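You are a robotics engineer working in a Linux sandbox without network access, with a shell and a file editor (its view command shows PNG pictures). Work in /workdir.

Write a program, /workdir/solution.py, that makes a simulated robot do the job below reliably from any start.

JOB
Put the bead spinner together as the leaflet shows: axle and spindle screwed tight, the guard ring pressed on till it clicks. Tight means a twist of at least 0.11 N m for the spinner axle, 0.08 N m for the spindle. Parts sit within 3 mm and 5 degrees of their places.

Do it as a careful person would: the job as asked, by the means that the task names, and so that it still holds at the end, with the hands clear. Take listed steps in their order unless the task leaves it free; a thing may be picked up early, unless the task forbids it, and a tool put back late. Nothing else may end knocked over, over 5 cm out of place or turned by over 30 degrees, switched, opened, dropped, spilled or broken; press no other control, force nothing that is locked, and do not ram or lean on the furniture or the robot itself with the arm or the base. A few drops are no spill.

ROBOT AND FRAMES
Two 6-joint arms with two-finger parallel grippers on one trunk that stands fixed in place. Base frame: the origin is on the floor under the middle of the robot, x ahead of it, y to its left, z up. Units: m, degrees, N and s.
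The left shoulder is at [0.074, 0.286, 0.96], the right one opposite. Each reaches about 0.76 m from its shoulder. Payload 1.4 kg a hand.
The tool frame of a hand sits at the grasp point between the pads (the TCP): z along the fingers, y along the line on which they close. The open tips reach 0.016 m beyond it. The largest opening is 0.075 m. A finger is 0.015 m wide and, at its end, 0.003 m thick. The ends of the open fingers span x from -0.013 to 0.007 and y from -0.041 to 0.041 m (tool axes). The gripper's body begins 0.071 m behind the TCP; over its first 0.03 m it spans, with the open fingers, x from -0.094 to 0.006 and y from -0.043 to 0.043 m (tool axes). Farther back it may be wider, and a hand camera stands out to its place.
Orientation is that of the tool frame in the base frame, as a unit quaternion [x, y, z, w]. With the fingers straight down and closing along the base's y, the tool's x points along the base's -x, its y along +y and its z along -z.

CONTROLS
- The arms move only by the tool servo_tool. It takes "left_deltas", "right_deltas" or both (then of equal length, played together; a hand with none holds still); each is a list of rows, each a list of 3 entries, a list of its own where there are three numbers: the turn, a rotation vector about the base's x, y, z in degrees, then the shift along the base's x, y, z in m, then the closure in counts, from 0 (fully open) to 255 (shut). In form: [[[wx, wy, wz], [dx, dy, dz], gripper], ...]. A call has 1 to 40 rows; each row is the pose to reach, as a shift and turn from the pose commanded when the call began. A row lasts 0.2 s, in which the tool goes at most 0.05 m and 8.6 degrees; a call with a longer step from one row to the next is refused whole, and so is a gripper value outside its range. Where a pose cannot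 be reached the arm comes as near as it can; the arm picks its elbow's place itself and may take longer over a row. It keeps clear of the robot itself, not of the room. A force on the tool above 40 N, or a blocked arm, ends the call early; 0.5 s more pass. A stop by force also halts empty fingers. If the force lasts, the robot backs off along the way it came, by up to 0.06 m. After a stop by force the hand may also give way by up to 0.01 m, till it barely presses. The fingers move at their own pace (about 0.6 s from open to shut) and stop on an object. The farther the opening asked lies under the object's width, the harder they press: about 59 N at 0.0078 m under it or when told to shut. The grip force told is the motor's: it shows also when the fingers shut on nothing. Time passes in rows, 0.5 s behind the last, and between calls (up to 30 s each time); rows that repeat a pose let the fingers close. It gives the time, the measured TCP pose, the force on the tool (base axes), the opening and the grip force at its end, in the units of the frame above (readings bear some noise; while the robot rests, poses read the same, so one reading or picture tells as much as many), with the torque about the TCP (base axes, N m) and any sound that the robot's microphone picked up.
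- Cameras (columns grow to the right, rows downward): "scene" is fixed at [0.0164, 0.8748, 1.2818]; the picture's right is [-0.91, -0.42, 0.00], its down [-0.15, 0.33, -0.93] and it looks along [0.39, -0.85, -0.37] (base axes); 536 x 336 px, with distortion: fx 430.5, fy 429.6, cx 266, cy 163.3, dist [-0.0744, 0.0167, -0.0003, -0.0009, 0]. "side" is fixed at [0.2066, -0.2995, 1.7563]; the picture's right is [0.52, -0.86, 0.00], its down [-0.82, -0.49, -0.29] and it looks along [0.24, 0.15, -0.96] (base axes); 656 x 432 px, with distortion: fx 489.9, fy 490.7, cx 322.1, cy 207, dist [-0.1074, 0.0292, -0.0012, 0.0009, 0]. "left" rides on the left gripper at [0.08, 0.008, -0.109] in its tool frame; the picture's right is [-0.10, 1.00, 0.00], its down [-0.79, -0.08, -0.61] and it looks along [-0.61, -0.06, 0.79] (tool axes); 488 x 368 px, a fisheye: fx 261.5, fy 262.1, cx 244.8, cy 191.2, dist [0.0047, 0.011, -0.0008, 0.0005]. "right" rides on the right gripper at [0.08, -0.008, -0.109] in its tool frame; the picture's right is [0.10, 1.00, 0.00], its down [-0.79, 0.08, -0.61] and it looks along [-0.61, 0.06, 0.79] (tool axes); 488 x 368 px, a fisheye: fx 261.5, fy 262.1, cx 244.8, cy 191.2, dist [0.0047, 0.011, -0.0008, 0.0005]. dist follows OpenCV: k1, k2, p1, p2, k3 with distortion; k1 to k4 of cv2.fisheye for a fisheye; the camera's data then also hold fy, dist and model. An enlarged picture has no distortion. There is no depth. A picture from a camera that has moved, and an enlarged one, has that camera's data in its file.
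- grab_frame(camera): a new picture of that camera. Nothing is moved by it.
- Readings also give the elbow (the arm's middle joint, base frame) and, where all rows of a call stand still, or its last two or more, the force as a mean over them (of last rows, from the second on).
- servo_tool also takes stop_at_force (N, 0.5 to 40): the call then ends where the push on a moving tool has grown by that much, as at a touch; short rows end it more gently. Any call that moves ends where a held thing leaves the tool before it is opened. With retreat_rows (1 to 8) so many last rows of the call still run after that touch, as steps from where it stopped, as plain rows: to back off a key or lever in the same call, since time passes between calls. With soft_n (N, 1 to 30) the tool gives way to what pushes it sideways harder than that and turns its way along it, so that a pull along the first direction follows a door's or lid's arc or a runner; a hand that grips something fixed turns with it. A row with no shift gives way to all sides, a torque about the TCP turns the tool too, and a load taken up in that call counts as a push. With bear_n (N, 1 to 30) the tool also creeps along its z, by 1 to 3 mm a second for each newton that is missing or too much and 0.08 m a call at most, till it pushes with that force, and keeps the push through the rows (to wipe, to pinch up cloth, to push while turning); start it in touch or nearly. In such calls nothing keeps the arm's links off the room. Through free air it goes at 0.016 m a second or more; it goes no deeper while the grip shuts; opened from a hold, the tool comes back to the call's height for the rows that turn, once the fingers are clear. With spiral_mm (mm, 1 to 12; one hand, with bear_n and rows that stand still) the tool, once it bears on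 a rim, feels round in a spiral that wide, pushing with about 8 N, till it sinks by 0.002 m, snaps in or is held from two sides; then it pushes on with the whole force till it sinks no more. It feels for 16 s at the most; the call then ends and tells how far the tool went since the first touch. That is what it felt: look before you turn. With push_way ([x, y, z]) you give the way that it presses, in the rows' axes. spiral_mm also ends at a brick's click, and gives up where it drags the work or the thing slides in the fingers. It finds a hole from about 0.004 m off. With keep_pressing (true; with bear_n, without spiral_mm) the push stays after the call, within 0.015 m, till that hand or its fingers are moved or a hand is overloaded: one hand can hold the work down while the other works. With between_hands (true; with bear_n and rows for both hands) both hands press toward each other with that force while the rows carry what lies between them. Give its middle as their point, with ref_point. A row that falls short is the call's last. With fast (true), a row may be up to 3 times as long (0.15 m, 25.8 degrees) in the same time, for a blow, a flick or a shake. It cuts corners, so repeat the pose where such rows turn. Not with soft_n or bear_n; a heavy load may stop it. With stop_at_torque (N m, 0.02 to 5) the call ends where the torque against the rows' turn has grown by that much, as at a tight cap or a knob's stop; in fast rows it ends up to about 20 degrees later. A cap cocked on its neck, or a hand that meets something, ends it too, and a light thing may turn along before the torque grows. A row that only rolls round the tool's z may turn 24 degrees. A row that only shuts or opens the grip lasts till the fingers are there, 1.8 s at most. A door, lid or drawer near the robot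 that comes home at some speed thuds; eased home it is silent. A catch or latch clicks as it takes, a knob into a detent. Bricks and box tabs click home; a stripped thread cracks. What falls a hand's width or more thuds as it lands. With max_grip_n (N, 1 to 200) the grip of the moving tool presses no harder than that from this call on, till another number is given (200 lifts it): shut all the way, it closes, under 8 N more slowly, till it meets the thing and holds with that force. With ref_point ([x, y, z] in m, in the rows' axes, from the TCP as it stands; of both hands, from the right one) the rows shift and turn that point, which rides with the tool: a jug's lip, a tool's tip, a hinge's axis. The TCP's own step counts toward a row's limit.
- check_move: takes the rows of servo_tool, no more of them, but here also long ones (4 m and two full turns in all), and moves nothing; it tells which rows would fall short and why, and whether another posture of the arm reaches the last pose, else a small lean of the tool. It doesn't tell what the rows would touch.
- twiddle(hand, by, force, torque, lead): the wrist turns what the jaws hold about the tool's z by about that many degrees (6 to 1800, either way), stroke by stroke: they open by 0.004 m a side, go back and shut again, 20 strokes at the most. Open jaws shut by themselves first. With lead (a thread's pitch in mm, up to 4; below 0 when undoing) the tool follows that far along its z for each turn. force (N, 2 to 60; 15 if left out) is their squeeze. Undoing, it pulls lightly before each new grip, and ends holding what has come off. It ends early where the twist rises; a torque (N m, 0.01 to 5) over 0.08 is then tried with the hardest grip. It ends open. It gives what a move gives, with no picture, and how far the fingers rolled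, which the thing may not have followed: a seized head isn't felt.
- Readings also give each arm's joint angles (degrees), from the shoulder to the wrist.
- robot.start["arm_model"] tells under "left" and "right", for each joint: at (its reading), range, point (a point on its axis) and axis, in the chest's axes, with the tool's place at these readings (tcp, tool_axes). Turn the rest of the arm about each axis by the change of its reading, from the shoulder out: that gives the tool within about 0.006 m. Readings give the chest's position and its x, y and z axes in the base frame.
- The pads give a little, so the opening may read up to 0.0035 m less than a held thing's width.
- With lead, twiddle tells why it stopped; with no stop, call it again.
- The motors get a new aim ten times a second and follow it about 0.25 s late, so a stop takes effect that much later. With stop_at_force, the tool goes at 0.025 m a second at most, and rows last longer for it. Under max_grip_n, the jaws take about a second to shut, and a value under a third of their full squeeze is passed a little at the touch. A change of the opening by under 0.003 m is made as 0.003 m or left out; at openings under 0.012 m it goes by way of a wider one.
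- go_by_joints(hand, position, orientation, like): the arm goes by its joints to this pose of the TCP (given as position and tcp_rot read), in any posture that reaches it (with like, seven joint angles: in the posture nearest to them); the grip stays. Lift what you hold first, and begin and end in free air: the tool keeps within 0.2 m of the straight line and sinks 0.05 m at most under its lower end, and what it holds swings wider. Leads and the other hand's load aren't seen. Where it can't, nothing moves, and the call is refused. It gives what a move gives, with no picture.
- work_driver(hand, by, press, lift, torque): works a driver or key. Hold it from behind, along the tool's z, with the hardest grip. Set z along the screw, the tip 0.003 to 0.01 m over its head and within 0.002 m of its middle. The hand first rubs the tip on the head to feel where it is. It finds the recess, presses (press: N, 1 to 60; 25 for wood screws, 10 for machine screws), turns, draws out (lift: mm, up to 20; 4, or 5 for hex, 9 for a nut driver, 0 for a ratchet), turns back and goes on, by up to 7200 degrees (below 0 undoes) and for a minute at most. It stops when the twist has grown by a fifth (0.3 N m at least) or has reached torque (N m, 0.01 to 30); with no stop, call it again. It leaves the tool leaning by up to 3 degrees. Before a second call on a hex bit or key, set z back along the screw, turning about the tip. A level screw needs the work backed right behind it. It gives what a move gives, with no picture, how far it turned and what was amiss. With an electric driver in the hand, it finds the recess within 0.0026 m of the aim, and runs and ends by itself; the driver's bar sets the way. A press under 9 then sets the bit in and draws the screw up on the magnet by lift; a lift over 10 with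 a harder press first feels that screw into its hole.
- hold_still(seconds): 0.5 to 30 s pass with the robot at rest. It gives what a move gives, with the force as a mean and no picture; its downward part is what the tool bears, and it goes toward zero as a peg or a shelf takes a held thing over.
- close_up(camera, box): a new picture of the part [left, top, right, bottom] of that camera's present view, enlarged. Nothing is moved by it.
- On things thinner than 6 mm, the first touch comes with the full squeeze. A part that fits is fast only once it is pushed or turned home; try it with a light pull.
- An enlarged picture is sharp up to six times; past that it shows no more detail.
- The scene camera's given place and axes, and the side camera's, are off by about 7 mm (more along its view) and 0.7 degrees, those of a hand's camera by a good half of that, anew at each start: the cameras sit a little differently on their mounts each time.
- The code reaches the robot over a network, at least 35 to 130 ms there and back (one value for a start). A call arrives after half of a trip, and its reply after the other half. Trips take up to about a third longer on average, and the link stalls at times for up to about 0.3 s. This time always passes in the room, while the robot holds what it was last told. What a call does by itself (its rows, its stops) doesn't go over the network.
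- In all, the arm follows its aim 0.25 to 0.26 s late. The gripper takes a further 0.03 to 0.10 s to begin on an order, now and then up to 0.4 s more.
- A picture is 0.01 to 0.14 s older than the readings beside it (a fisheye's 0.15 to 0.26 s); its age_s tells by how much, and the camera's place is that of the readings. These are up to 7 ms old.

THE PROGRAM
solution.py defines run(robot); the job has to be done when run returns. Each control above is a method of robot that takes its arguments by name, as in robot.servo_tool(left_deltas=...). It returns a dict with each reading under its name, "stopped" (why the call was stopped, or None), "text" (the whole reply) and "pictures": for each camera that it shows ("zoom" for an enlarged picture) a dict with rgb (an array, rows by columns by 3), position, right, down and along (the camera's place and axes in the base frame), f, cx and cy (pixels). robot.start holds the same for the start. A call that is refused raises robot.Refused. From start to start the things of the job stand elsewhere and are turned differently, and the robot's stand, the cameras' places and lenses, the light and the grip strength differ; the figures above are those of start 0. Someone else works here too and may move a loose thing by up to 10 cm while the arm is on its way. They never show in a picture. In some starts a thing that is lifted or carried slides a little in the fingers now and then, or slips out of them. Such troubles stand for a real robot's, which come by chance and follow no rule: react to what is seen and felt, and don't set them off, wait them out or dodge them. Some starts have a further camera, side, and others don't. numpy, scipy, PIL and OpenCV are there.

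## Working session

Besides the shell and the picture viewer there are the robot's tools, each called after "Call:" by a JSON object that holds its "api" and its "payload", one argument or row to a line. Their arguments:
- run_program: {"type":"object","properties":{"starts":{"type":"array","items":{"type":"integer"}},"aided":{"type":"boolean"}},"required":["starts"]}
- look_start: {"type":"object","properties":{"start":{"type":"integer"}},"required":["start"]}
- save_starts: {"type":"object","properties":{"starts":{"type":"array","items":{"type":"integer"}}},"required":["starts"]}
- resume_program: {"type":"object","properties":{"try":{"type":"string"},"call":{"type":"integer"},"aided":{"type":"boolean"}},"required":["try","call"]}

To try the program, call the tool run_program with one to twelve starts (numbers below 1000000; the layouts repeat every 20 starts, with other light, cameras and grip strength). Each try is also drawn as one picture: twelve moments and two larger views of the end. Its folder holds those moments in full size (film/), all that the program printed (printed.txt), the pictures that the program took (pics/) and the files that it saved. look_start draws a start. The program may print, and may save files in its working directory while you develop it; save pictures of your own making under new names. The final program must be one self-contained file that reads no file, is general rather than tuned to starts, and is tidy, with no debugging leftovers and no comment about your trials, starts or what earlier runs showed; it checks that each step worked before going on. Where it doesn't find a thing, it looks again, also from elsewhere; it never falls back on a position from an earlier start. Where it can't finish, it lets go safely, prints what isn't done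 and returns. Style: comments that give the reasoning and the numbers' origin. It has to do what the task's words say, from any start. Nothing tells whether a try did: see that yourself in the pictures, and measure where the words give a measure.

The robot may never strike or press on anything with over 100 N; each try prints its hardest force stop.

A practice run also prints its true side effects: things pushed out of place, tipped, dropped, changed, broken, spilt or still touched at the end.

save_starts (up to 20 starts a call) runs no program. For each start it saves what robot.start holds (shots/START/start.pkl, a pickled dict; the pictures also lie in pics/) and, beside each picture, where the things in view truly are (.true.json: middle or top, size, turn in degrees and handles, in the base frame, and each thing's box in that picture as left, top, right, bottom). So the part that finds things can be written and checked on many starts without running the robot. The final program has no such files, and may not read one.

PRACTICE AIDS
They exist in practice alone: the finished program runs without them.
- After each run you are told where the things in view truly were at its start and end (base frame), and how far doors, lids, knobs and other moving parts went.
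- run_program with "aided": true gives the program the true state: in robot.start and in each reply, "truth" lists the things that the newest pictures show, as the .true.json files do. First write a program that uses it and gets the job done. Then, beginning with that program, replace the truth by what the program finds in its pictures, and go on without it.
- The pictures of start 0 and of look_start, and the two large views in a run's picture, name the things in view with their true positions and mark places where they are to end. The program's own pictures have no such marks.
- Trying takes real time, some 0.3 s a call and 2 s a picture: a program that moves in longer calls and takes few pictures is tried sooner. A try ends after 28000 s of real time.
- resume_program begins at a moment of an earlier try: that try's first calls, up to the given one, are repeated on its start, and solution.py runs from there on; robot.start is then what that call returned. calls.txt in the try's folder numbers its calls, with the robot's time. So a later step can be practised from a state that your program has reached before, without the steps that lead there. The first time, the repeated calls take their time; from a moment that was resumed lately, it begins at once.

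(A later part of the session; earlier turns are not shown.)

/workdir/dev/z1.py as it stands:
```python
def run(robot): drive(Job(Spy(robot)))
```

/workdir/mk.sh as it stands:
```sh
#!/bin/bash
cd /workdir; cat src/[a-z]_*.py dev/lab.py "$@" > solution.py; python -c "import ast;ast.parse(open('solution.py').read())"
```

```bash
cd /workdir && cat src/h_job.py
```

```text
# ---------------------------------------------------------------- the job

class Job(Bench):
    """The leaflet's steps. Each can be called again after a trouble, and goes on from where it is."""

    def __init__(self, robot):
        super().__init__(robot)
        self.robot = robot

    def holder_of(self, part, *how):
        """The hand that has the part; it is looked for and fetched if need be."""
        if not self.holder(part):
            self.locate(part)
            self.fetch(part, *how)
        return self.holder(part)

    def locate(self, part):
        for _ in range(2):
            if self.place(part) is None:
                self.survey()
        if self.place(part) is None:
            raise Trouble(f"the {part.name} is not to be seen")
        return self.place(part)

    def mount(self, part, mark, mouth, sink, heights, release, proud, turn=None):
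        """Put a part in (lengths in mm, as put_in has them), lower it till it is so far above its
        seat, let go, and see that it rests so proud of the seat."""
        hand = self.holder_of(part)
        if turn is None:
            turn = self.best_turn(hand, all_round(pose(part.seat + max(release, 5) * MM * Z)),
                                  (mouth + heights[0] - release) * MM)
        over = self.put_in(hand, turn, mark, part.seat + mouth * MM * Z, sink * MM, np.array(heights) * MM)
        if mouth - sink > release:
            hand.lower(over((release - mouth) * MM), 1.5, hand.held[:3, 3])
        self.leave(hand, part, part.opening, proud * MM)

    def leave(self, hand, part, opening, proud=0.0):
        """Let go of a part and check it. From higher up, a tall one's base is out of the picture."""
        first = 0.012 if part.base else part.standoff
        self.let_go(hand, opening, first)
        self.confirm(hand, part, proud)
        if first < part.standoff:
            hand.go(raised(hand.meant, part.standoff - first))

    def on_axle(self):
        """What stands on the foot's insert so far, as a mark to steer by."""
        members = [part for part in (self.axle, *self.stack) if part.mounted]
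        return Stack([(part.shape, part.seat[2] - self.axle.seat[2]) for part in members]), pose(self.axle.seat)

    def run_down(self, part, height, degrees, squeeze, push):
        """Turn a part down its thread stroke by stroke, holding it at this height (mm)."""
        grips = [grip((0, 0, height), lean, (0, 0, 9)) for lean in (10, 20, 30, 40, 50)]
        _, side, tool, stroke = self.space(part, push=push).longest_stroke(
            self.hands, self.place(part), grips, 0.028, 130)
        hand, place = self.approach(side, part, tool, 0.028)
        start = hand.meant
        for _ in range(int(np.ceil(degrees / stroke))):
            way = arc(start, place[:3, 3], -stroke)
            hand.queue_grip(0)
            hand.queue(way, -push * Z, PAD)
            hand.queue(way[-1:])
            hand.queue_grip(part.width + 0.012)
            hand.queue(arc(way[-1], place[:3, 3], stroke))
        hand.play(max_grip_n=squeeze)
        self.leave(hand, part, 0.028)

    def tighten(self, hand, part, centre, stroke, step, push, twist, extra, gives=lambda: False):
        """Turn in small steps till the wrist feels this twist, then some steps more. What the
        joints' friction adds to the reading is first found with open fingers."""
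        start, opening = hand.meant, hand.opening
        for _ in range(int(600 / stroke)):
            hand.follow(arc(start, centre, -4))
            idle, left = hand.twist(4), None
            hand.shut(60)
            if not hand.is_holding:
                raise Trouble(f"the fingers missed the {part.name}")
            for count in range(int((stroke - 4) / step)):
                hand.press(arc(hand.meant, centre, -step), push, PAD)
                if left is None and (hand.twist(1) - idle > twist - 0.03 and hand.twist(4) - idle > twist
                                     or count % 3 == 2 and gives()):
                    left = extra + 1
                left = left and left - 1
                if left == 0:
                    return
            hand.open(opening)
            hand.follow(arc(hand.meant, centre, wrap(bearing_of(start[:3, 1]) - bearing_of(hand.meant[:3, 1]))))
            hand.go(start)
        part.proud = 2 * MM
        raise Trouble(f"the {part.name} does not get tight")

    def stand_axle_up(self):
        """A lying axle can only be taken across, and level fingers bring the camera down to the
        table. So it is let go aslant in the needle's wide hole, where it rights itself on its collar."""
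        axle = self.axle
        grips = [grip((0, 0, 34), lean, (0, 0, 12)) for lean in range(62, 95, 6)]
        goals = [pose(NEEDLE_HOLE - 3 * MM * Z, rot(Z, heading) @ rot(Y, tilt))
                 for heading in range(0, 360, 15) for tilt in (5, 15, 25)]
        hand = self.holder_of(axle, grips, goals)
        self.put_in(hand, self.best_turn(hand, goals, 0.04), (FOOT, pose()), NEEDLE_HOLE, 3 * MM, [0.03, 0.01])
        self.let_go(hand, axle.opening, axle.standoff)
        axle.place = pose(carry(self.foot, NEEDLE_HOLE - 8.5 * MM * Z))

    def screw_in_axle(self):
        axle = self.axle
        if not axle.mounted:
            hand = self.holder(axle)
            if angle(hand.held[:3, 2], -Z) > 65 if hand else self.locate(axle)[2, 2] < 0.9:
                self.stand_axle_up()
            self.mount(axle, (FOOT, pose()), 8.5, 3.8, (30, 8), 4.7, 4.7)
        if axle.proud:
            # The thread is 4.1 turns long. A light grip slips on the shaft when the collar has landed.
            self.run_down(axle, 37, 1620, 18, 6)
        # The collar gives the leverage, and 11 N on it hold the foot on the table up to 0.3 N m.
        grips = [grip((-2, 0, 12.5), lean, CORNER / MM) for lean in (10, 20, 30, 40)]
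        _, side, tool, stroke = self.space(axle, push=11).longest_stroke(
            self.hands, raised(self.seat(axle), 5 * MM), grips, 0.045, 70)
        hand, place = self.approach(side, axle, raised(tool, -5 * MM), 0.045)
        heading = self.foot[:3, 0]

        def foot_turns():
            self.calibration.foot_may_have_moved(1 * MM, 3)
            return self.sight(hand)[1] and angle(self.foot[:3, 0], heading) > 4

        self.tighten(hand, axle, place[:3, 3], stroke, 5, 11, 0.2, 1, foot_turns)
        self.calibration.foot_may_have_moved(2 * MM, 2)
        self.leave(hand, axle, 0.045)

    def slide_on(self, part):
        # It is let go a little above its seat, where the fingertips still clear the collar.
        mouth = (self.axle.seat[2] + AXLE.height - part.seat[2]) / MM
        self.mount(part, self.on_axle(), mouth, 5.5, (30, 8), 4, 0)

    def lay_spindle_ready(self):
        """Bowl and ring may leave no room to turn the spindle round, so that is done before."""
        self.locate(self.spindle)
        self.bowl.mounted = self.ring.mounted = True
        way = self.ways_to_fetch(self.spindle)
        self.bowl.mounted = self.ring.mounted = False
        if not way(self.spindle.place):
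            self.lay_ready(self.spindle, way)

    def set_bowl(self):
        # The bowl hides the axle from close by. Its bore meets the upper bearing 30 mm above its seat.
        self.mount(self.bowl, self.on_axle(), 33, 10, (62,), 0, 0)

    def press_ring_on(self):
        ring = self.ring
        if not ring.mounted:
            self.mount(ring, (BOWL, pose(self.bowl.seat)), 6.6, 5.6, (45, 12), 1, 1)
        # The ends of both fingers press on the collar's rim, on the near side, where the arm is stiffer.
        end, opening = np.array([1, 0, 15.3]), 0.066
        grips = [grip((-21, 0, RING.height / MM + 6), lean, end) for lean in range(5, 35, 5)]
        space = self.space(ring, push=20)
        _, side, tool = cheapest([(cost, side, tool) for side in self.hands for held in grips for cost, tool
                                  in space.ways(side, all_round(self.place(ring)), held, opening, ring.standoff)],
                                 "no arm has room over the guard ring")
        hand, _ = self.approach(side, ring, tool, opening)
        touch = raised(hand.meant, -6 * MM)
        hand.lower(touch, 2, end * MM)
        # The bowl rocks toward the hand under it, so a push along the bowl's axis leans away.
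        for force in range(4, 35, 2):
            free = self.attempt(hand.press, [touch], force, end * MM, 0.15)
            ring.fast = "snap" in hand.reply["text"]
            if ring.fast or not free:
                break
        hand.queue([touch if free else hand.tool])
        hand.go(raised(touch, ring.standoff))
        if not ring.fast:
            raise Trouble("the guard ring did not click")
        self.confirm(hand, ring, 0.0)

    def screw_on_spindle(self):
        spindle, ring = self.spindle, self.ring
        if not spindle.mounted:
            self.mount(spindle, (RING, pose(ring.seat)), 11, 4.5, (40, 10), 6.5, 6)
        if spindle.proud:
            # The thread is 6 turns long. Pressed down, the bowl's bearings drag more than it does.
            self.run_down(spindle, 51, 2500, 40, 9)
        # To tighten it, one hand brakes the bowl with 9 N on the ring's flange while the other turns.
        # Both lean far back, since the fingers' roots are wide.
        brakes = [grip((-45, 0, 11.5 + 5), lean, CORNER / MM) for lean in (55, 65)]
        grips = [grip((0, 0, 52), lean, (0, 0, 8)) for lean in (62, 72, 82)]
        space, plans = self.space(ring, push=9), []
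        for side, held in itertools.product(self.hands, brakes):
            for cost, tool in space.ways(side, all_round(self.place(ring)), held, 0.01, ring.standoff):
                if cost < 6 and 45 < ARM_SIGN[side] * bearing_of(tool[:3, 2]) < 110:
                    # Either hand may be 0.01 m off before it has looked at its part.
                    beside = self.space(spindle, [carry(tool, gripper(0.01)) + 0.02 * way
                                                  for way in (X, -X, Y, -Y, Z, -Z)])
                    turn = beside.longest_stroke([OTHER[side]], self.place(spindle), grips, 0.034, 60,
                                                 spindle.standoff, apart_from=tool)
                    plans += [(cost + turn[0], side, tool, *turn[2:])] if turn else []
        _, side, brake, tool, stroke = cheapest(plans, "the hands have no room to tighten the spindle")
        holder, _ = self.approach(side, ring, brake, 0.01)
        holder.lower(raised(holder.meant, -7 * MM), 9, CORNER, 0.3)
        hand, place = self.approach(OTHER[side], spindle, tool, 0.034, alone=False)
        # Past 0.16 N m the bowl slips in the ring, so some steps more do the thread no harm.
        self.tighten(hand, spindle, place[:3, 3], stroke, 4, 2, 0.11, 3)
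        self.let_go(hand, 0.034, spindle.standoff)
        self.park(hand)
        holder.queue([holder.tool])
        holder.go(raised(holder.tool, ring.standoff))
        self.confirm(holder, spindle, 0.0)

    def see_hook(self):
        """How far the needle's hook is turned from the x axis of its place. The stem may hide it, and
        a printed line behind it may pass for wire, but neither happens from two sides at once."""
        needle, scores, tools = self.needle, 0, []
        while len(tools) < 3:
            hand = self.hand_over(carry(self.place(needle), STEM[-1]), tools)
            tools.append(hand.meant)
            if needle.mounted:
                self.sight(hand)
            place = self.place(needle)
            doubt = rest_spread(NEEDLE, place, 6 * MM, 2 * MM) + spread(0, [1.5, 1.5, 0])
            fit = self.look(hand, NEEDLE, place, doubt, needle, carry(place, STEM[15]))
            if fit.support < 0.35:
                self.lose(needle)
            if not needle.mounted:
                needle.place = settled(NEEDLE, needle.rests, fit.pose)
            scores = scores + hook_scores(fit.view, fit.pose)
            best = HOOK_TURNS[scores.argmax()]
            off = wrap(HOOK_TURNS - best)
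            if len(tools) > 1 and scores.max() > max(2, scores[abs(off) > 25].max() + 4):
                return best + np.average(off, weights=np.exp((scores - scores.max()) / 0.4) * (abs(off) < 12))
        raise Trouble("the needle's hook is not to be seen")

    def next_needle_move(self, hook):
        """The first of the moves that end with the needle in the foot and its hook along the foot's y.

        The hook must stay between the fingers or ahead of them, so one grip can't always turn it
        far enough. Gives side, grip, the grip's turn about the needle, whether it goes to the foot,
        and the turn at which it ends. Turns are counted in tens of degrees."""
        needle, space = self.needle, self.space(self.needle)
        places = {True: self.seat(needle)} | ({} if needle.mounted else {False: needle.place})
        moves = []
        for side, held in itertools.product(self.hands, needle.grips):
            clear = [not in_gripper(carry(held @ pose(r=rot(Z, hook + 10 * k)), HOOK), needle.width, 1.5 * MM).any()
                     for k in range(36)]
            poses = [(cost, in_foot, k) for in_foot, place in places.items() for k, (cost, _) in enumerate(
                space.ways(side, all_round(place, range(0, 360, 10)), held, needle.opening, needle.standoff)) if cost < 3]
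            moves += [(a[0] + b[0] + 1, clear, *a[1:], side, held, *b[1:]) for a in poses for b in poses
                      if b[1] > a[1] or b[1] == a[1] and places[a[1]][2, 2] > 0.9]

        @functools.cache
        def best(in_foot, turned_by, most):
            options = []
            for cost, clear, here, first, side, held, there, last in moves:
                if here == in_foot and clear[(turned_by - first) % 36]:
                    after = (turned_by + last - first) % 36
                    if there and abs(wrap(hook + 10 * after - 90)) <= 5:
                        options.append((cost, side, held, first, there, last + wrap(90 - hook) / 10 - wrap(10 * after) / 10))
                    elif most > 1:
                        options.append((cost + (best(there, after, most - 1) or [np.inf])[0], side, held, first, there, last))
            return cheapest(options)

        return cheapest([best(needle.mounted, 0, 3) or [np.inf]], "no arm can turn the needle as it has to stand")[1:]

    def stand_needle(self):
        needle, turn = self.needle, None
        for _ in range(8):
            if self.holder(needle):
                self.mount(needle, (FOOT, pose()), 15.5, 7, (30, 8), 0, 0, turn)
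            self.locate(needle)
            hook = self.see_hook()
            if needle.mounted and abs(wrap(hook - 90)) < 2.5:
                needle.fast = True
                return
            side, held, first, to_foot, last = self.next_needle_move(hook)
            tool = self.place(needle) @ pose(r=rot(Z, 10 * first)) @ inv(held)
            if to_foot and not needle.mounted:
                self.take(needle, side, tool, held, needle.width, needle.opening)
                turn = self.foot[:3, :3] @ rot(Z, 10 * last)
            else:
                hand, place = self.approach(side, needle, tool, needle.opening)
                hand.shut(20)
                hand.follow(arc(hand.meant, place[:3, 3], wrap(10 * (last - first))))
                self.let_go(hand, needle.opening, needle.standoff)
        raise Trouble("the needle's hook does not stay as the leaflet shows it")

    def recover(self, keep):
        """Get the hands out into free air. A part that is still held is kept, or laid on the table."""
        self.calibration.foot_may_have_moved(4 * MM, 3)
        for hand in self.hands.values():
            hand.rows = []
            if hand.part and not hand.is_holding or not hand.part and hand.closure == 255:
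                hand.open(min(hand.opening + 0.015, WIDEST))
                hand.part = None
            if hand.tool[2, 3] < 0.93:
                self.shunned.append((hand.side, hand.tool))
                hand.queue([hand.tool])
                hand.follow(sweep(hand.side, [hand.joints, overhead(hand.side, hand.tool, hand.tool[2, 3] + 0.05)]))
            if hand.part and not keep:
                self.put_aside(hand)

    def steps(self):
        first, sleeve, second = self.stack
        return [("find the parts", self.survey), ("screw the axle in", self.screw_in_axle),
                ("slide the first bearing on", lambda: self.slide_on(first)),
                ("slide the sleeve on", lambda: self.slide_on(sleeve)),
                ("slide the second bearing on", lambda: self.slide_on(second)),
                ("lay the spindle ready", self.lay_spindle_ready),
                ("set the bowl on", self.set_bowl), ("press the guard ring on", self.press_ring_on),
                ("screw the spindle on", self.screw_on_spindle), ("stand the needle in the foot", self.stand_needle)]

    def attempt(self, action, *arguments):
        """Whether an action ran without trouble."""
        try:
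            action(*arguments)
            return True
        except (Trouble, self.robot.Refused) as trouble:
            print("Trouble:", trouble)
            return False

    def do(self, step):
        self.shunned = []
        for count in range(6):
            if self.attempt(step):
                return True
            self.attempt(self.recover, count % 2 == 0)
            if count == 2:
                self.attempt(self.survey)
        return False


def run(robot):
    job = Job(robot)
    left = job.steps()
    while left and job.do(left[0][1]):
        left.pop(0)
    for hand in job.hands.values():
        job.attempt(job.park, hand)
    print("Not done: " + "; ".join(name for name, _ in left) if left else "The bead spinner is put together.")
```

```bash
cd /workdir && cat src/g_handling.py
```

```text
# ---------------------------------------------------------------- taking and bringing things

class Bench:
    """The two hands, what they know of the things before them, and how they handle them."""

    def __init__(self, robot):
        self.calibration = Calibration()
        self.hands = {side: Hand(robot, side, self.calibration) for side in ARM_BASE}
        self.parts = kit()
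        self.axle, *self.stack, self.bowl, self.ring, self.spindle, self.needle = self.parts
        self.rack, self.surveys = None, 0
        self.shunned = []              # (side, tool pose) at which the present step has gone wrong
        self.clutter, self.front, self.left = np.zeros((0, 3)), 0.0, 0.0

    # -- what is where

    @property
    def foot(self):
        return self.calibration.foot

    def seat(self, part):
        return self.foot @ pose(part.seat)

    def place(self, part):
        return raised(self.seat(part), part.proud) if part.mounted else part.place

    def holder(self, part):
        return next((hand for hand in self.hands.values() if hand.part is part), None)

    def fixtures(self):
        foot = [(FOOT, self.foot)] if self.surveys else []
        if self.rack is None:
            return foot
        return foot + [(RACK, self.rack)] + [(PEG, self.rack @ pose(x * X)) for x in PEGS]

    def placed(self, but):
        return [part for part in self.parts if part is not but and self.place(part) is not None]

    def things(self, but=None):
        """(shape, pose) of all that is known to stand or lie about."""
        return self.fixtures() + [(part.shape, self.place(part)) for part in self.placed(but)]

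    def space(self, but=None, more=(), push=0):
        return Space([self.clutter, *more]
                     + [carry(place, shape.surface(4 * MM)[0]) for shape, place in self.fixtures()]
                     + [carry(self.place(part), part.bulk) for part in self.placed(but)], push, self.shunned)

    def covers(self, hand, shapes, near, but=None):
        """What may hide these shapes at a point from a hand's camera."""
        things = self.things(but) + ([(hand.part.shape, hand.tool @ hand.held)] if hand.part else [])
        return [(shape, place) for shape, place in things if shape not in shapes
                and np.linalg.norm(carry(place, shape.middle) - near) < shape.size / 2 + 0.09]

    # -- getting about

    def travel(self, hand, target):
        """Take the lowest way on which the hand, and the part in it, stay clear of everything."""
        side, start, other = hand.side, hand.meant, self.hands[OTHER[hand.side]]
        space = self.space(more=[carry(other.tool, gripper(round(other.opening, 3)))])

        def gap(tool):
            bulk = carry(tool @ hand.held, hand.part.bulk) if hand.part else tool[None, :3, 3]
            return min(space.clearance(tool, hand.opening), space.distance(bulk), bulk[:, 2].min() - TABLE)

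        ends = [joints_for(side, start), joints_for(side, target)]
        if ends[1] is None:
            raise Trouble(f"the {side} arm cannot reach there")
        enough, ways = min(0.02, 0.8 * gap(start), 0.8 * gap(target)), []
        for lift in (None, 0, 0.03, 0.06, 0.1, 0.15, 0.21):
            over = [overhead(side, t, max(start[2, 3], target[2, 3]) + lift)
                    for t in (start, target) if lift is not None]
            path = sweep(side, [ends[0], *over, ends[1]])
            ways.append((-min(gap(t) for a, b in zip([start] + path, path)
                              for t in straight(a, b, 0.02, 5)), path))
            if -ways[-1][0] >= enough:
                break
        hand.follow(cheapest(ways)[1])

    def park(self, hand):
        if np.linalg.norm((hand.meant - PARKED[hand.side])[:3, 3]) > 0.04:
            self.travel(hand, PARKED[hand.side])

    def use(self, side):
        """That hand, with the other one out of its way."""
        self.park(self.hands[OTHER[side]])
        return self.hands[side]

    # -- looking

    def sight(self, hand):
        """Fit the foot in the whole view, which tells where the hand really is."""
        view, calibration = hand.picture(), self.calibration
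        if not hand.part:
            hand.find_mount(view.lens)
            view.mount = hand.mount

        def fit_foot():
            return Fit(view, FOOT, self.foot, calibration.foot_spread(hand),
                       self.covers(hand, [FOOT], self.foot[:3, 3]))

        def other_places():
            if self.surveys:
                yield self.foot
            found = search([view], FOOT, [resting(FOOT)], rise=8 * MM)
            if found and found.merit > 0.5:
                # What is built on it hides the marks that tell the foot's ends apart.
                flipped = self.axle.mounted and found.pose[:3, 0] @ self.foot[:3, 0] < 0
                yield found.pose @ pose(r=rot(Z, 180 * flipped))

        # A foot that has slid along one of its sides still fits by half, so any doubt is followed up.
        fit = fit_foot() if self.surveys else None
        for place in other_places() if fit is None or fit.support < 0.8 else ():
            before = calibration.state.copy(), calibration.cov.copy()
            calibration.foot_is_near(place)
            anew = fit_foot()
            if anew.count > 40 and anew.support > max(0.6, fit.support + 0.1 if fit else 0):
                fit, self.surveys = anew, max(1, self.surveys)
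            else:
                calibration.state, calibration.cov = before
        seen = fit is not None and fit.support > 0.55 and fit.count > 25
        if seen:
            calibration.observe(hand, fit)
        return view, seen

    def look(self, hand, shape, place, doubt, but=None, detail=None):
        """Fit a shape in an enlarged picture of where it should be, or of one point of it."""
        middle = carry(place, shape.middle) if detail is None else detail
        size = 0.65 * shape.size if detail is None else 0.05
        view = hand.picture(middle, size + 2 * np.sqrt(doubt.diagonal()[:3].max()))
        own = [member for member, _ in shape.members] if isinstance(shape, Stack) else [shape]
        return Fit(view, shape, place, doubt, self.covers(hand, own, middle, but))

    def hand_over(self, point, unlike=()):
        """Bring a hand's camera over a point, as steeply as there is room for and from another side
        than these earlier tool poses, and give that hand."""
        space = self.space()
        _, side, tool = cheapest(
            [(space.cost(side, tool, WIDEST) + angle(tool[:3, 2], -Z) / 30, side, tool)
             for side in self.hands for turn in range(-75, 76, 25) for tool in lookouts(side, point, turn, 0.22)
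             if all(angle(tool[:3, 1], earlier[:3, 1]) > 45 for earlier in unlike)], "no camera gets near enough")
        self.travel(self.use(side), tool)
        return self.hands[side]

    def inspect(self, hand, part):
        """See from close by just how a loose part rests; one that lies may have tipped."""
        shape, lies = part.shape, part.place[2, 2] < 0.9
        view = hand.picture(carry(part.place, shape.middle), shape.size)
        places = [at_rest(shape, rest, part.place) for rest in part.rests if (rest[2, 2] < 0.9) == lies]
        fit = max((Fit(view, shape, place, rest_spread(shape, place, 7 * MM, 2 * MM)) for place in places),
                  key=lambda fit: fit.support)
        if fit.support < 0.35:
            self.lose(part)
        part.place = settled(shape, part.rests, fit.pose)

    def survey(self):
        """Look over the table with both hands, from other places each time, and find everything."""
        for x, y, heading in ((0.34, 0.06, -20), (0.34, -0.08, -35), (0.36, 0.2, 0), (0.42, 0.04, -30)):
            if not self.surveys:
                self.travel(self.use("left"), pose([x, y, 1.02], leaning(heading, 8)))
                self.sight(self.hands["left"])
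        if not self.surveys:
            raise Trouble("the foot is not to be seen")
        views, change = [], (0, -20, 15)[(self.surveys - 1) % 3]
        self.surveys += 1
        for side, hand in self.hands.items():
            outward = -ARM_SIGN[side]
            for back, aside, turn in ((0.02, 0, -25), (0.06, 0.07, 35), (0.06, 0.18, 0)):
                point = self.foot[:3, 3] + [-back, outward * aside, 0]
                for tool in lookouts(side, point, outward * (turn + change), 0.33)[:1]:
                    self.travel(self.use(side), tool)
                    views.append((self.sight(hand)[0], self.foot))
        # Each view stands right against the foot as that was reckoned at the time.
        for view, foot_then in views:
            if np.linalg.norm(difference(foot_then, self.foot)[:3]) < 0.02:
                view.tool = self.foot @ inv(foot_then) @ view.tool
        self.find_all([view for view, _ in views])

    def may_rest(self, shape, place):
        """Whether there is something under a part: the table, or else the foot or the rack."""
        lifted = carry(place, shape.surface(CELL)[0])[:, 2].min() > TABLE + 2 * MM
        outside = min((abs(carry(inv(at) @ place, shape.middle)) - board.half)[:2].max()
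                      for board, at in self.fixtures() if isinstance(board, Block))
        return outside < 0.01 if lifted else outside > -0.01

    def find_all(self, views):
        """Find the rack and the loose parts, the big ones first: what is found is not taken twice."""
        loose = [part for part in self.parts if not part.mounted and not self.holder(part)]
        self.rack = None
        for part in loose:
            part.place = None
        fit = search(views, RACK, [resting(RACK)], self.things())
        if fit and fit.merit > 0.5:
            self.rack = squared(RACK, fit.pose)
            if self.rack[0, 0] < 0:                    # the needle's end is the far one
                self.rack = self.rack @ pose(r=rot(Z, 180))
        for part in sorted(loose, key=lambda part: (part.slot is not None, part.seat[2])):
            fit = self.find_in_rack(views, part) or search(views, part.shape, part.rests, [
                (shape, place) for shape, place in self.things() if isinstance(shape, Lathe)], self.may_rest)
            if fit and fit.merit > 0.35:
                part.place = settled(part.shape, part.rests, fit.pose)
        self.clutter, self.front, self.left = clutter(views, self.things())

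    def find_in_rack(self, views, part):
        if self.rack is not None and part.slot is not None:
            place = pose(carry(self.rack, part.slot))
            fits = [Fit(view, part.shape, place, rest_spread(part.shape, place, 3 * MM, 1.5 * MM),
                        [(RACK, self.rack)]) for view in views]
            for fit in fits:
                fit.merit = fit.support * ramp(fit.count, 6, 14)
            best = sorted(fits, key=lambda fit: fit.merit)[-2:]
            return best[1] if best[0].merit > 0.3 else None

    # -- taking

    def approach(self, side, part, tool, opening, alone=True):
        """Come down to a pose at a part, looking at it on the way. Gives the hand and the part's pose."""
        hand, place = self.use(side) if alone else self.hands[side], self.place(part)
        relative = inv(place) @ tool
        rocking = spread(0, [3, 3, 0], lever=0.035 * Z) if part.base else 0
        hand.open(opening)
        self.travel(hand, raised(tool, part.standoff))
        for height, doubt in ((part.standoff, 7 * MM), (0.02, 3 * MM)):
            hand.settle(raised(place @ relative, height), 2 * MM)
            fit = self.look(hand, part.shape, place, rest_spread(part.shape, place, doubt, doubt / 2.5) + rocking, part)
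            if fit.support < 0.25 or fit.surprise > 5:
                self.lose(part)
            middle = carry(fit.pose, part.shape.middle)
            place = (shifted(place, middle - carry(place, part.shape.middle)) if place[2, 2] > 0.9
                     else squared(part.shape, fit.pose))
        hand.settle(place @ relative, 1.2 * MM, 6 * MM)
        return hand, place

    @staticmethod
    def lose(part):
        part.place, part.mounted = None, part.mounted and part.fast
        raise Trouble(f"the {part.name} is not where it should be")

    def take(self, part, side, tool, held, width, opening):
        hand, _ = self.approach(side, part, tool, opening)
        hand.shut(30)
        miss = (hand.meant - hand.tool)[:3, 3]
        if miss[2] > 3.5 * MM:
            raise Trouble(f"the fingers may have taken what the {part.name} rests on as well")
        part.place, part.mounted = None, False
        if not hand.holds(width):
            raise Trouble(f"the fingers missed the {part.name}")
        hand.part, hand.held_support = part, None
        hand.held = shifted(held, miss @ hand.tool[:3, :3] * [1, 0, 1])      # the pads centre it
        hand.go(raised(hand.tool, 0.035), 6 * MM)
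        return hand

    def check_grip(self, hand):
        """See how the part sits in the fingers now. It may have slid, or swung between the pads."""
        def fit_near(place, slide, sway):
            return self.look(hand, hand.part.shape, place, spread(
                [slide, 0.7 * MM, slide], [1.5, sway, 1.5], hand.tool[:3, :3], place[:3, 3] - carry(hand.tool, PAD)))

        if not hand.is_holding:
            raise Trouble(f"the {hand.part.name} has slipped out of the fingers")
        fit = fit_near(hand.tool @ hand.held, *((1 * MM, 1.2) if hand.held_support else (2 * MM, 3)))
        if fit.support < 0.75 * (hand.held_support or 0.85) or fit.surprise > 3:
            anew = fit_near(fit_near(hand.tool @ hand.held, 6 * MM, 20).pose, 2 * MM, 3)
            fit = anew if anew.support > fit.support else fit
        if fit.support < 0.35:
            raise Trouble(f"the {hand.part.name} is not as it should be in the fingers")
        hand.held, hand.held_support = inv(fit.view.tool) @ fit.pose, fit.support

    def let_go(self, hand, opening, height):
        hand.open(opening)
        hand.part = None
        hand.go(raised(hand.tool, height), 0.012)

    def ways_to_fetch(self, part, grips=None, goals=None):
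        """A function that gives the cheapest (cost, side, tool pose, grip), if any, in which to take
        the part from a place and bring it to one of the goals, which are poses on the foot."""
        space = self.space(part)
        goals = [self.foot @ goal for goal in goals or all_round(pose(part.seat + 5 * MM * Z))]
        ends = [(cheapest(space.ways(side, goals, held, part.opening, 0.08)), side, held)
                for side in self.hands for held in grips or part.grips]

        def way(place):
            places = all_round(place) if place[2, 2] > 0.9 else all_round(place, ACROSS)
            return cheapest([(cost + end[0], side, tool, held) for end, side, held in ends if end
                             for cost, tool in space.ways(side, places, held, part.opening, part.standoff)])

        return way

    def lay_ready(self, part, way):
        """See to it that there is a way to fetch a loose part, by laying it anew if need be."""
        if part.place[2, 2] < 0.9:
            self.inspect(self.hand_over(carry(part.place, part.shape.middle)), part)
        for _ in range(3):
            if way(part.place):
                return
            self.lay_anew(part, lambda place: (way(place) or [np.inf])[0])
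        raise Trouble(f"no arm can take the {part.name} as it has to be put in")

    def fetch(self, part, *how):
        way = self.ways_to_fetch(part, *how)
        self.lay_ready(part, way)
        return self.take(part, *way(part.place)[1:], part.width, part.opening)

    # -- laying down

    def free_places(self, part, near, rests):
        """Ways for a part to rest on the table, well clear of all else and of the edges."""
        spots = plan_grid(0.02).reshape(-1, 3)
        room = self.space(part).tree.query(spots + 0.01 * Z)[0] - part.shape.size / 2
        free = ((room > 8 * MM) & (spots[:, 0] > max(0.25, self.front + 0.04))
                & (spots[:, 0] < min(0.48, self.foot[0, 3] + 0.04)) & (spots[:, 1] < self.left - 0.05))
        merit = 6 * np.minimum(room, 0.03) - np.linalg.norm((spots - near)[:, :2], axis=1)
        chosen = []
        for spot in spots[free][np.argsort(-merit[free])]:
            if len(chosen) < 5 and all(np.linalg.norm(spot - other) > 0.05 for other in chosen):
                chosen.append(spot)
        return [pose(spot * [1, 1, 0], rot(Z, heading)) @ rest
                for spot in chosen for rest in rests for heading in range(0, 360, 15)]

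    def lay_anew(self, part, later):
        """Take a lying part by its waist and lay it where the cost of what comes later is least."""
        if part.waist is None or part.place[2, 2] > 0.9:
            raise Trouble(f"no arm has room at the {part.name}")
        space, (height, width) = self.space(part), part.waist
        opening = (width + 14) * MM
        grips = [pose(r=rot(Z, roll)) @ grip((0, 0, height), lean, (0, 0, 12))
                 for lean in range(50, 140, 10) for roll in (0, 180)]
        takes = [(*way, side, held) for side in self.hands for held in grips for way in [
            cheapest(space.ways(side, all_round(part.place, ACROSS), held, opening, part.standoff))] if way]
        options = []
        for place in self.free_places(part, part.place[:3, 3], part.rests[:1]):
            after = later(place) + 2 * np.linalg.norm((place - part.place)[:3, 3])
            options += [(cost + space.cost(side, place @ inv(held), opening, 0.04) + 2 * after, side, tool, held, place)
                        for cost, tool, side, held in takes if np.isfinite(after)]
        _, side, tool, held, place = cheapest(options, f"no arm has room at the {part.name}")
        self.lay_down(self.take(part, side, tool, held, width * MM, opening), place)

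    def lay_down(self, hand, place):
        part = hand.part
        self.travel(hand, raised(place @ inv(hand.held), 0.035))
        tool = place @ inv(hand.held)
        hand.settle(raised(tool, 8 * MM), 2 * MM)
        hand.lower(raised(tool, -2 * MM), 1, PAD)
        self.let_go(hand, min(hand.opening + 20 * MM, WIDEST), part.standoff)
        part.place = place
        self.inspect(hand, part)

    def put_aside(self, hand):
        """Lay or stand what the hand holds on a free place. The fingertips may reach below it."""
        part, space = hand.part, self.space()
        rests = [raised(rest, 4 * MM) for rest in (part.rests[0], resting(part.shape))]
        self.lay_down(hand, cheapest(
            [(space.cost(hand.side, place @ inv(hand.held), hand.opening + 20 * MM, part.standoff), place)
             for place in self.free_places(part, hand.tool[:3, 3], rests)], "no place to lay it down")[1])

    # -- putting in

    def best_turn(self, hand, goals, rise):
        """How the held part is turned at the best of these poses on the foot."""
        self.check_grip(hand)
        ways = self.space().ways(hand.side, [self.foot @ goal for goal in goals], hand.held, hand.part.opening, rise)
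        return (cheapest(ways, f"the hand has no room to put the {hand.part.name} in")[1] @ hand.held)[:3, :3]

    def put_in(self, hand, turn, mark, mouth, sink, heights):
        """Bring the held part over a point on the foot, turned so, and lower it till it has gone in.

        The mark is what the camera steers by, as (shape, pose on the foot). The part's lower end
        goes in at the mouth, and has gone in if it sinks so far from there. The looks are taken
        from these heights above the mouth."""
        part, (shape, on_foot) = hand.part, mark
        entry = inv(on_foot) @ pose(mouth)

        def over(height, aside=0):
            return pose(carry(place, entry[:3, 3]) + height * Z + aside, turn) @ inv(hand.held)

        place = self.foot @ on_foot
        self.travel(hand, over(heights[0]))
        doubt = 1.3 * MM if self.sight(hand)[1] else 2.5 * MM
        if np.linalg.norm((self.foot @ on_foot - place)[:3, 3]) > 0.02:
            raise Trouble("the foot has been moved")
        place, seen = self.foot @ on_foot, False
        ahead = unit((hand.tool[:3, 2] - hand.tool[:3, 0]) * [1, 1, 0])
        # A picture tells the distance worst, so misses are tried nearer and farther first.
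        for along, across in ((0, 0), (1.4, 0), (-1.4, 0), (2.8, 0), (-2.8, 0), (0.7, 1.2), (-0.7, -1.2),
                              (0.7, -1.2), (-0.7, 1.2)):
            for height in heights:
                self.check_grip(hand)
                hand.settle(over(height))
                fit = self.look(hand, shape, place, spread([doubt, doubt, 1 * MM], 0.5),
                                detail=carry(place, entry[:3, 3]) if shape is FOOT else None)
                if fit.support > (0.55 if shape is FOOT else 0.3) and fit.surprise < 4:
                    place, seen, doubt = fit.pose, True, 1 * MM
            if not seen:
                raise Trouble(f"the place for the {part.name} is not to be seen")
            heights, aside = heights[-1:], (along * ahead + across * np.cross(Z, ahead)) * MM
            hand.settle(over(2.5 * MM, aside), 0.6 * MM, 0.01)
            hand.lower(over(-sink, aside), 1.5, hand.held[:3, 3])
            if (hand.tool @ hand.held - place @ entry)[2, 3] < -0.6 * sink:
                return over
            hand.queue([hand.meant])
            hand.go(over(5 * MM, aside), 3 * MM)
        raise Trouble(f"the {part.name} does not go in")

    def confirm(self, hand, part, proud):
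        """See that a part which was let go sits so far above its seat."""
        part.mounted, part.proud = True, proud
        limit = 4.5 * MM if self.sight(hand)[1] else 9 * MM
        place = self.place(part)
        if part.base:
            # The bowl rocks on its bearings, and with it all that it carries.
            base = self.place(part.base)
            fit = self.look(hand, part.base.shape, base, spread(limit, [2, 2, 0.01]), part.base)
            if fit.support > 0.5 and fit.count > 120:
                place, limit = fit.pose @ inv(base) @ place, 4.5 * MM
        fit = self.look(hand, part.shape, place, spread(limit / 2, [0.8, 0.8, 0.01]), part)
        if fit.support < 0.25:
            self.lose(part)
        # A screw that stays standing has caught: turning sets it right, and lifting takes the work along.
        part.fast |= part.threaded
        off = np.linalg.norm(carry(fit.pose, part.bulk[:, 2:] * Z) - carry(place, part.bulk[:, 2:] * Z), axis=1)
        if not part.fast and off.max() > limit:
            part.mounted, part.place = False, squared(part.shape, fit.pose)
            raise Trouble(f"the {part.name} does not sit as it should")
```

```bash
cd /workdir && ./mk.sh dev/z1.py && cat dev/lab.py && cat sm.py lg.sh
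```

```text
# ---- development helpers
import pickle,time,sys,os,traceback
np.set_printoptions(precision=2,suppress=True,linewidth=170)
def overlay(fits,scale=1,gamma=0.8,view=None):
    v=view or fits[0].view;im=cv2.resize((255*(v.lens['rgb']/255.)**gamma).astype(np.uint8),None,fx=scale,fy=scale,interpolation=cv2.INTER_CUBIC)
    for k,f in enumerate(fits):
        p,uv,n,c=f.outline()
        if len(p)<2: continue
        g,ok=f.edges(uv,n,c,3)
        for u,o,gg in zip(uv,ok,g):
            x,y=(int(round(t)) for t in (u+.5)*scale-.5)
            cv2.rectangle(im,(x,y),(x+1,y+1),(0,255,255) if o and abs(gg)<1.3 else (255,0,255),-1)
        cv2.putText(im,'%.2f/%d'%(f.support,f.count),(30,28+14*k),0,0.45,(255,255,0),1)
    return im
NPIC=[0];SPY=[]
def keep(im,tag=''):
    im=np.ascontiguousarray(im);cv2.putText(im,tag,(30,14),0,0.45,(255,255,0),1);cv2.imwrite('o%03d.jpg'%NPIC[0],im[...,::-1]);NPIC[0]+=1;return NPIC[0]-1
def mm(d): return np.round(np.array(d)*([1e3]*3+[1]*3)[:len(d)],1)
def log(*a):
    if SPY:
        with open('log.txt','a') as f: print('%4d %6.1f'%(SPY[0].n,SPY[0].t),*a,file=f)
class Spy:
    """wraps the robot: remembers truths and texts"""
    def __init__(s,robot,n=0): SPY[:]=[s];s._r=robot;s.start=robot.start;s.Refused=robot.Refused;s.truth={};s._see(robot.start);s.f=open('replies.txt','w');s.t=robot.start.get('t',0);s.n=n
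    def _see(s,r):
        seen={}
        for t in r.get('truth') or []: seen.setdefault(t['name'],[]).append(t)
        s.truth.update(seen);s.seen=seen
    def __getattr__(s,n):
        def call(**k):
            s.n+=1;r=getattr(s._r,n)(**k)
            if r.get('truth'): s._see(r)
            s.t=r.get('t',s.t)
            s.f.write('--- %d %s %s\n%s\n'%(s.n,n,{a:(b if 'deltas' not in a else (len(b),np.round(b[-1][0],1),np.round(np.array(b[-1][1])*1e3,1),b[-1][2])) for a,b in k.items()},r['text'][:1500]));s.f.flush()
            odd=[l for l in r['text'].split('\n') if not l.startswith(('left_','right_','chest','t:','left joints','right joints','stops so far'))]
            if odd and n in('servo_tool','hold_still'): log('SAID',' | '.join(odd)[:250])
            return r
        return call
def tell(*names):
    r=SPY[0]
    return ' '.join('T:%s %s y%d t%d z%s'%(n[-6:],t['centre'][:2],t['yaw'],t['tilt'],t['foot_top_z'][0]) for n in names for t in r.seen.get(n,[]))
SHAPES={k:v for k,v in list(globals().items()) if k.isupper() and hasattr(v,'outline')}
def shape_name(sh): return next((k for k,v in SHAPES.items() if v is sh),type(sh).__name__)
class Pk(pickle.Pickler):
    def persistent_id(s,o):
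        if isinstance(o,Spy): return 'robot'
        if isinstance(o,type) and o.__name__ in globals() and globals()[o.__name__] is o: return 'class:'+o.__name__
        if hasattr(o,'outline') and not isinstance(o,type) and shape_name(o) in SHAPES: return shape_name(o)
class Upk(pickle.Unpickler):
    def persistent_load(s,k): return (SPY[0] if SPY else None) if k=='robot' else globals()[k[6:]] if k.startswith('class:') else SHAPES[k]
def save(o,path,mode='wb'):
    with open(path,mode) as f: Pk(f).dump(o)
def restore(path):
    with open(path,'rb') as f: return Upk(f).load()
def dump(job,name):
    r=SPY[0];save(dict(job=job,start=r.start,n=r.n),'job_%s.pkl'%name);log('DUMP',name)
def undump(robot,path):
    r=Spy(robot);d=restore(path);r.start=d['start'];r.n=d['n'];fresh={p.name:p for p in kit()}
    for p in d['job'].parts: p.__dict__.update({k:v for k,v in fresh[p.name].__dict__.items() if k not in('place','mounted','proud','fast','base')});p.base=fresh[p.name].base and d['job'].ring
    return d['job']
def record(f,tag):
    if not SPY: return
    v=f.view;k=keep(overlay([f]),tag)
    save(dict(lens=v.lens,tint=v.tint,tool=v.tool,mount=v.mount,opening=v.opening,shape=f.shape,guess=f.guess,spread=np.linalg.inv(f.prior),covers=f.covers,pose=f.pose,support=f.support,truth=SPY[0].seen,tag=tag),'fit%03d.pkl'%k)
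    log('  o%03d'%k,tag,'%.2f/%d s%.1f'%(f.support,f.count,f.surprise),mm(difference(f.guess,f.pose)))
def wrap_method(cls,name,after):
    old=getattr(cls,name)
    def new(s,*a,**k):
        r=old(s,*a,**k);after(s,r,*a,**k);return r
    setattr(cls,name,new)
wrap_method(Bench,'look',lambda s,f,hand,shape,*a,**k:record(f,hand.side[0]+' '+shape_name(shape)))
wrap_method(Calibration,'observe',lambda s,r,hand,f:record(f,hand.side[0]+' sight'))
def _found(s,r,views):
    log('FOUND foot',mm(s.foot[:3,3])[:2],round(s.calibration.state[26]),'rack',None if s.rack is None else mm(s.rack[:3,3])[:2],*['%s %s'%(p.name[-6:],None if p.place is None else (*np.int32(mm(carry(p.place,p.shape.middle))).tolist(),int(bearing_of(p.place[:3,2])),int(angle(p.place[:3,2],Z)))) for p in s.parts if not p.mounted])
    if SPY: save(dict(views=views,job=s,truth=SPY[0].truth),'survey%d.pkl'%s.surveys)
wrap_method(Bench,'find_all',_found)
def _plan(s,r,side,part,tool,*a,**k): log('AT',part.name,side,'hd %d lean %d room %d'%(bearing_of(-tool[:3,0]+tool[:3,2]),angle(tool[:3,2],-Z),joint_room(side,tool)),'miss',mm(difference(r[0].tool,r[0].meant))[:3])
wrap_method(Bench,'approach',_plan)
def _insp(s,r,hand,part): log('INSPECTED',part.name,mm(carry(part.place,part.shape.middle)),int(bearing_of(part.place[:3,2])),int(angle(part.place[:3,2],Z)),tell(TRUE[part.name]))
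wrap_method(Bench,'inspect',_insp)
wrap_method(Hand,'shut',lambda s,r,*a:log('shut',s.side,s.opening))
wrap_method(Hand,'twist',lambda s,r,n:log('twist',n,round(r,2),tell('spinner axle' if s.opening>.02 else 'spindle'),tell('spinner foot' if s.opening>.02 else 'spinner bowl')))
def _press(s,r,path,force,at,slant=0):
    if s.part: log('press',force,'short',mm(carry(s.tool,at)-carry(path[-1],at)))
wrap_method(Hand,'press',_press)
TRUE={'axle':'spinner axle','first bearing':'ball bearing','second bearing':'ball bearing','sleeve':'spacer sleeve','bowl':'spinner bowl','guard ring':'guard ring','spindle':'spindle','needle':'beading needle'}
wrap_method(Bench,'confirm',lambda s,r,hand,part,proud:log('CONFIRMED',part.name,tell(TRUE[part.name],'spinner foot')))
wrap_method(Job,'see_hook',lambda s,r:log('HOOK',round(r,1),'world',round(wrap(r+bearing_of(s.place(s.needle)[:3,0])),1),tell('beading needle','spinner foot')))
wrap_method(Job,'next_needle_move',lambda s,r,h:log('MOVE',r[0],'lean',round(angle(r[1][:3,2],-Z)),r[2:]))
_attempt=Job.attempt
def attempt(s,action,*a):
    def spy(*a):
        try: action(*a)
        except (Trouble,s.robot.Refused) as e: log('TROUBLE',e,[(f.name,f.lineno) for f in traceback.extract_tb(e.__traceback__)][1:]);raise
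    return _attempt(s,spy,*a)
Job.attempt=attempt
def drive(job,first=0,last=99,only=None):
    for i,(name,step) in enumerate(job.steps()):
        if first<=i<=last and (only is None or i in only):
            dump(job,str(i));log('STEP',i,name)
            if not job.do(step): print('FAILED',name);break
    dump(job,'end')
    for hand in job.hands.values(): job.attempt(job.park,hand)
def _play(s,r,**k):
    if np.linalg.norm(s.push)>3 and not s.part and s.closure<255: log('push',np.round(s.push,1),'felt',s.reply[s.side+'_wrist_force'],'short',mm(difference(s.meant,s.tool)),'lead',mm([np.linalg.norm((chain(s.side,s.aim)[0]-chain(s.side,s.read)[0])[:3,3])]),tell('guard ring'))
wrap_method(Hand,'play',_play)
_hs=hook_scores
def hook_scores(view,place):
    r=_hs(view,place);b=HOOK_TURNS[r.argmax()];log('hookview',b,round(r.max(),1),round(r[abs(wrap(HOOK_TURNS-b))>25].max(),1),'hd',round(bearing_of(view.tool[:3,1])-90));return r
import sys,re,glob
for d in sorted(sum([glob.glob('/workdir/runs/%s*/log.txt'%a) for a in sys.argv[1:]],[])):
    L=open(d).read().split('\n');out=[];step=None;cur=[];pecks=0;tw=[]
    def flush():
        global cur,pecks,tw
        if step is not None and (cur or pecks or tw): out.append('%s:%s%s%s'%(step,'p%d'%pecks if pecks else '',' tw'+'/'.join(tw[:1]+tw[1:][-2:]) if tw else '',''.join(' '+c for c in cur)))
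        cur=[];pecks=0;tw=[]
    last=''
    for l in L:
        m=re.search(r'STEP (\d)',l)
        if m: flush();step=m.group(1)
        if ' press 1.5' in l: pecks+=1
        if 'twist 4' in l: tw.append(l.split()[4])
        if ' push [' in l: last=re.search(r'push \[([^\]]*)\]',l).group(1).split()[-1]
        if 'snap' in l: cur.append('snap>'+last)
        elif 'SAID' in l: cur.append('<<'+l.split('SAID')[1][:60]+'>>')
        if 'TROUBLE' in l: cur.append('!!'+l.split('TROUBLE')[1].split('[')[0][:50])
        if 'MOVE' in l: cur.append('m')
        if 'FOUND' in l and step!='0': cur.append('survey')
    flush();print(d.split('/')[-2],L[-2].split()[1] if len(L)>1 else '',' | '.join(out)[:900])
#!/bin/bash
# lg.sh RUN_startS [pattern] : log without pictures
grep -v "SAID stops so far: [0-9]*$" /workdir/runs/$1/log.txt | grep -E "${2:-.}" | cut -c1-${3:-200}
```

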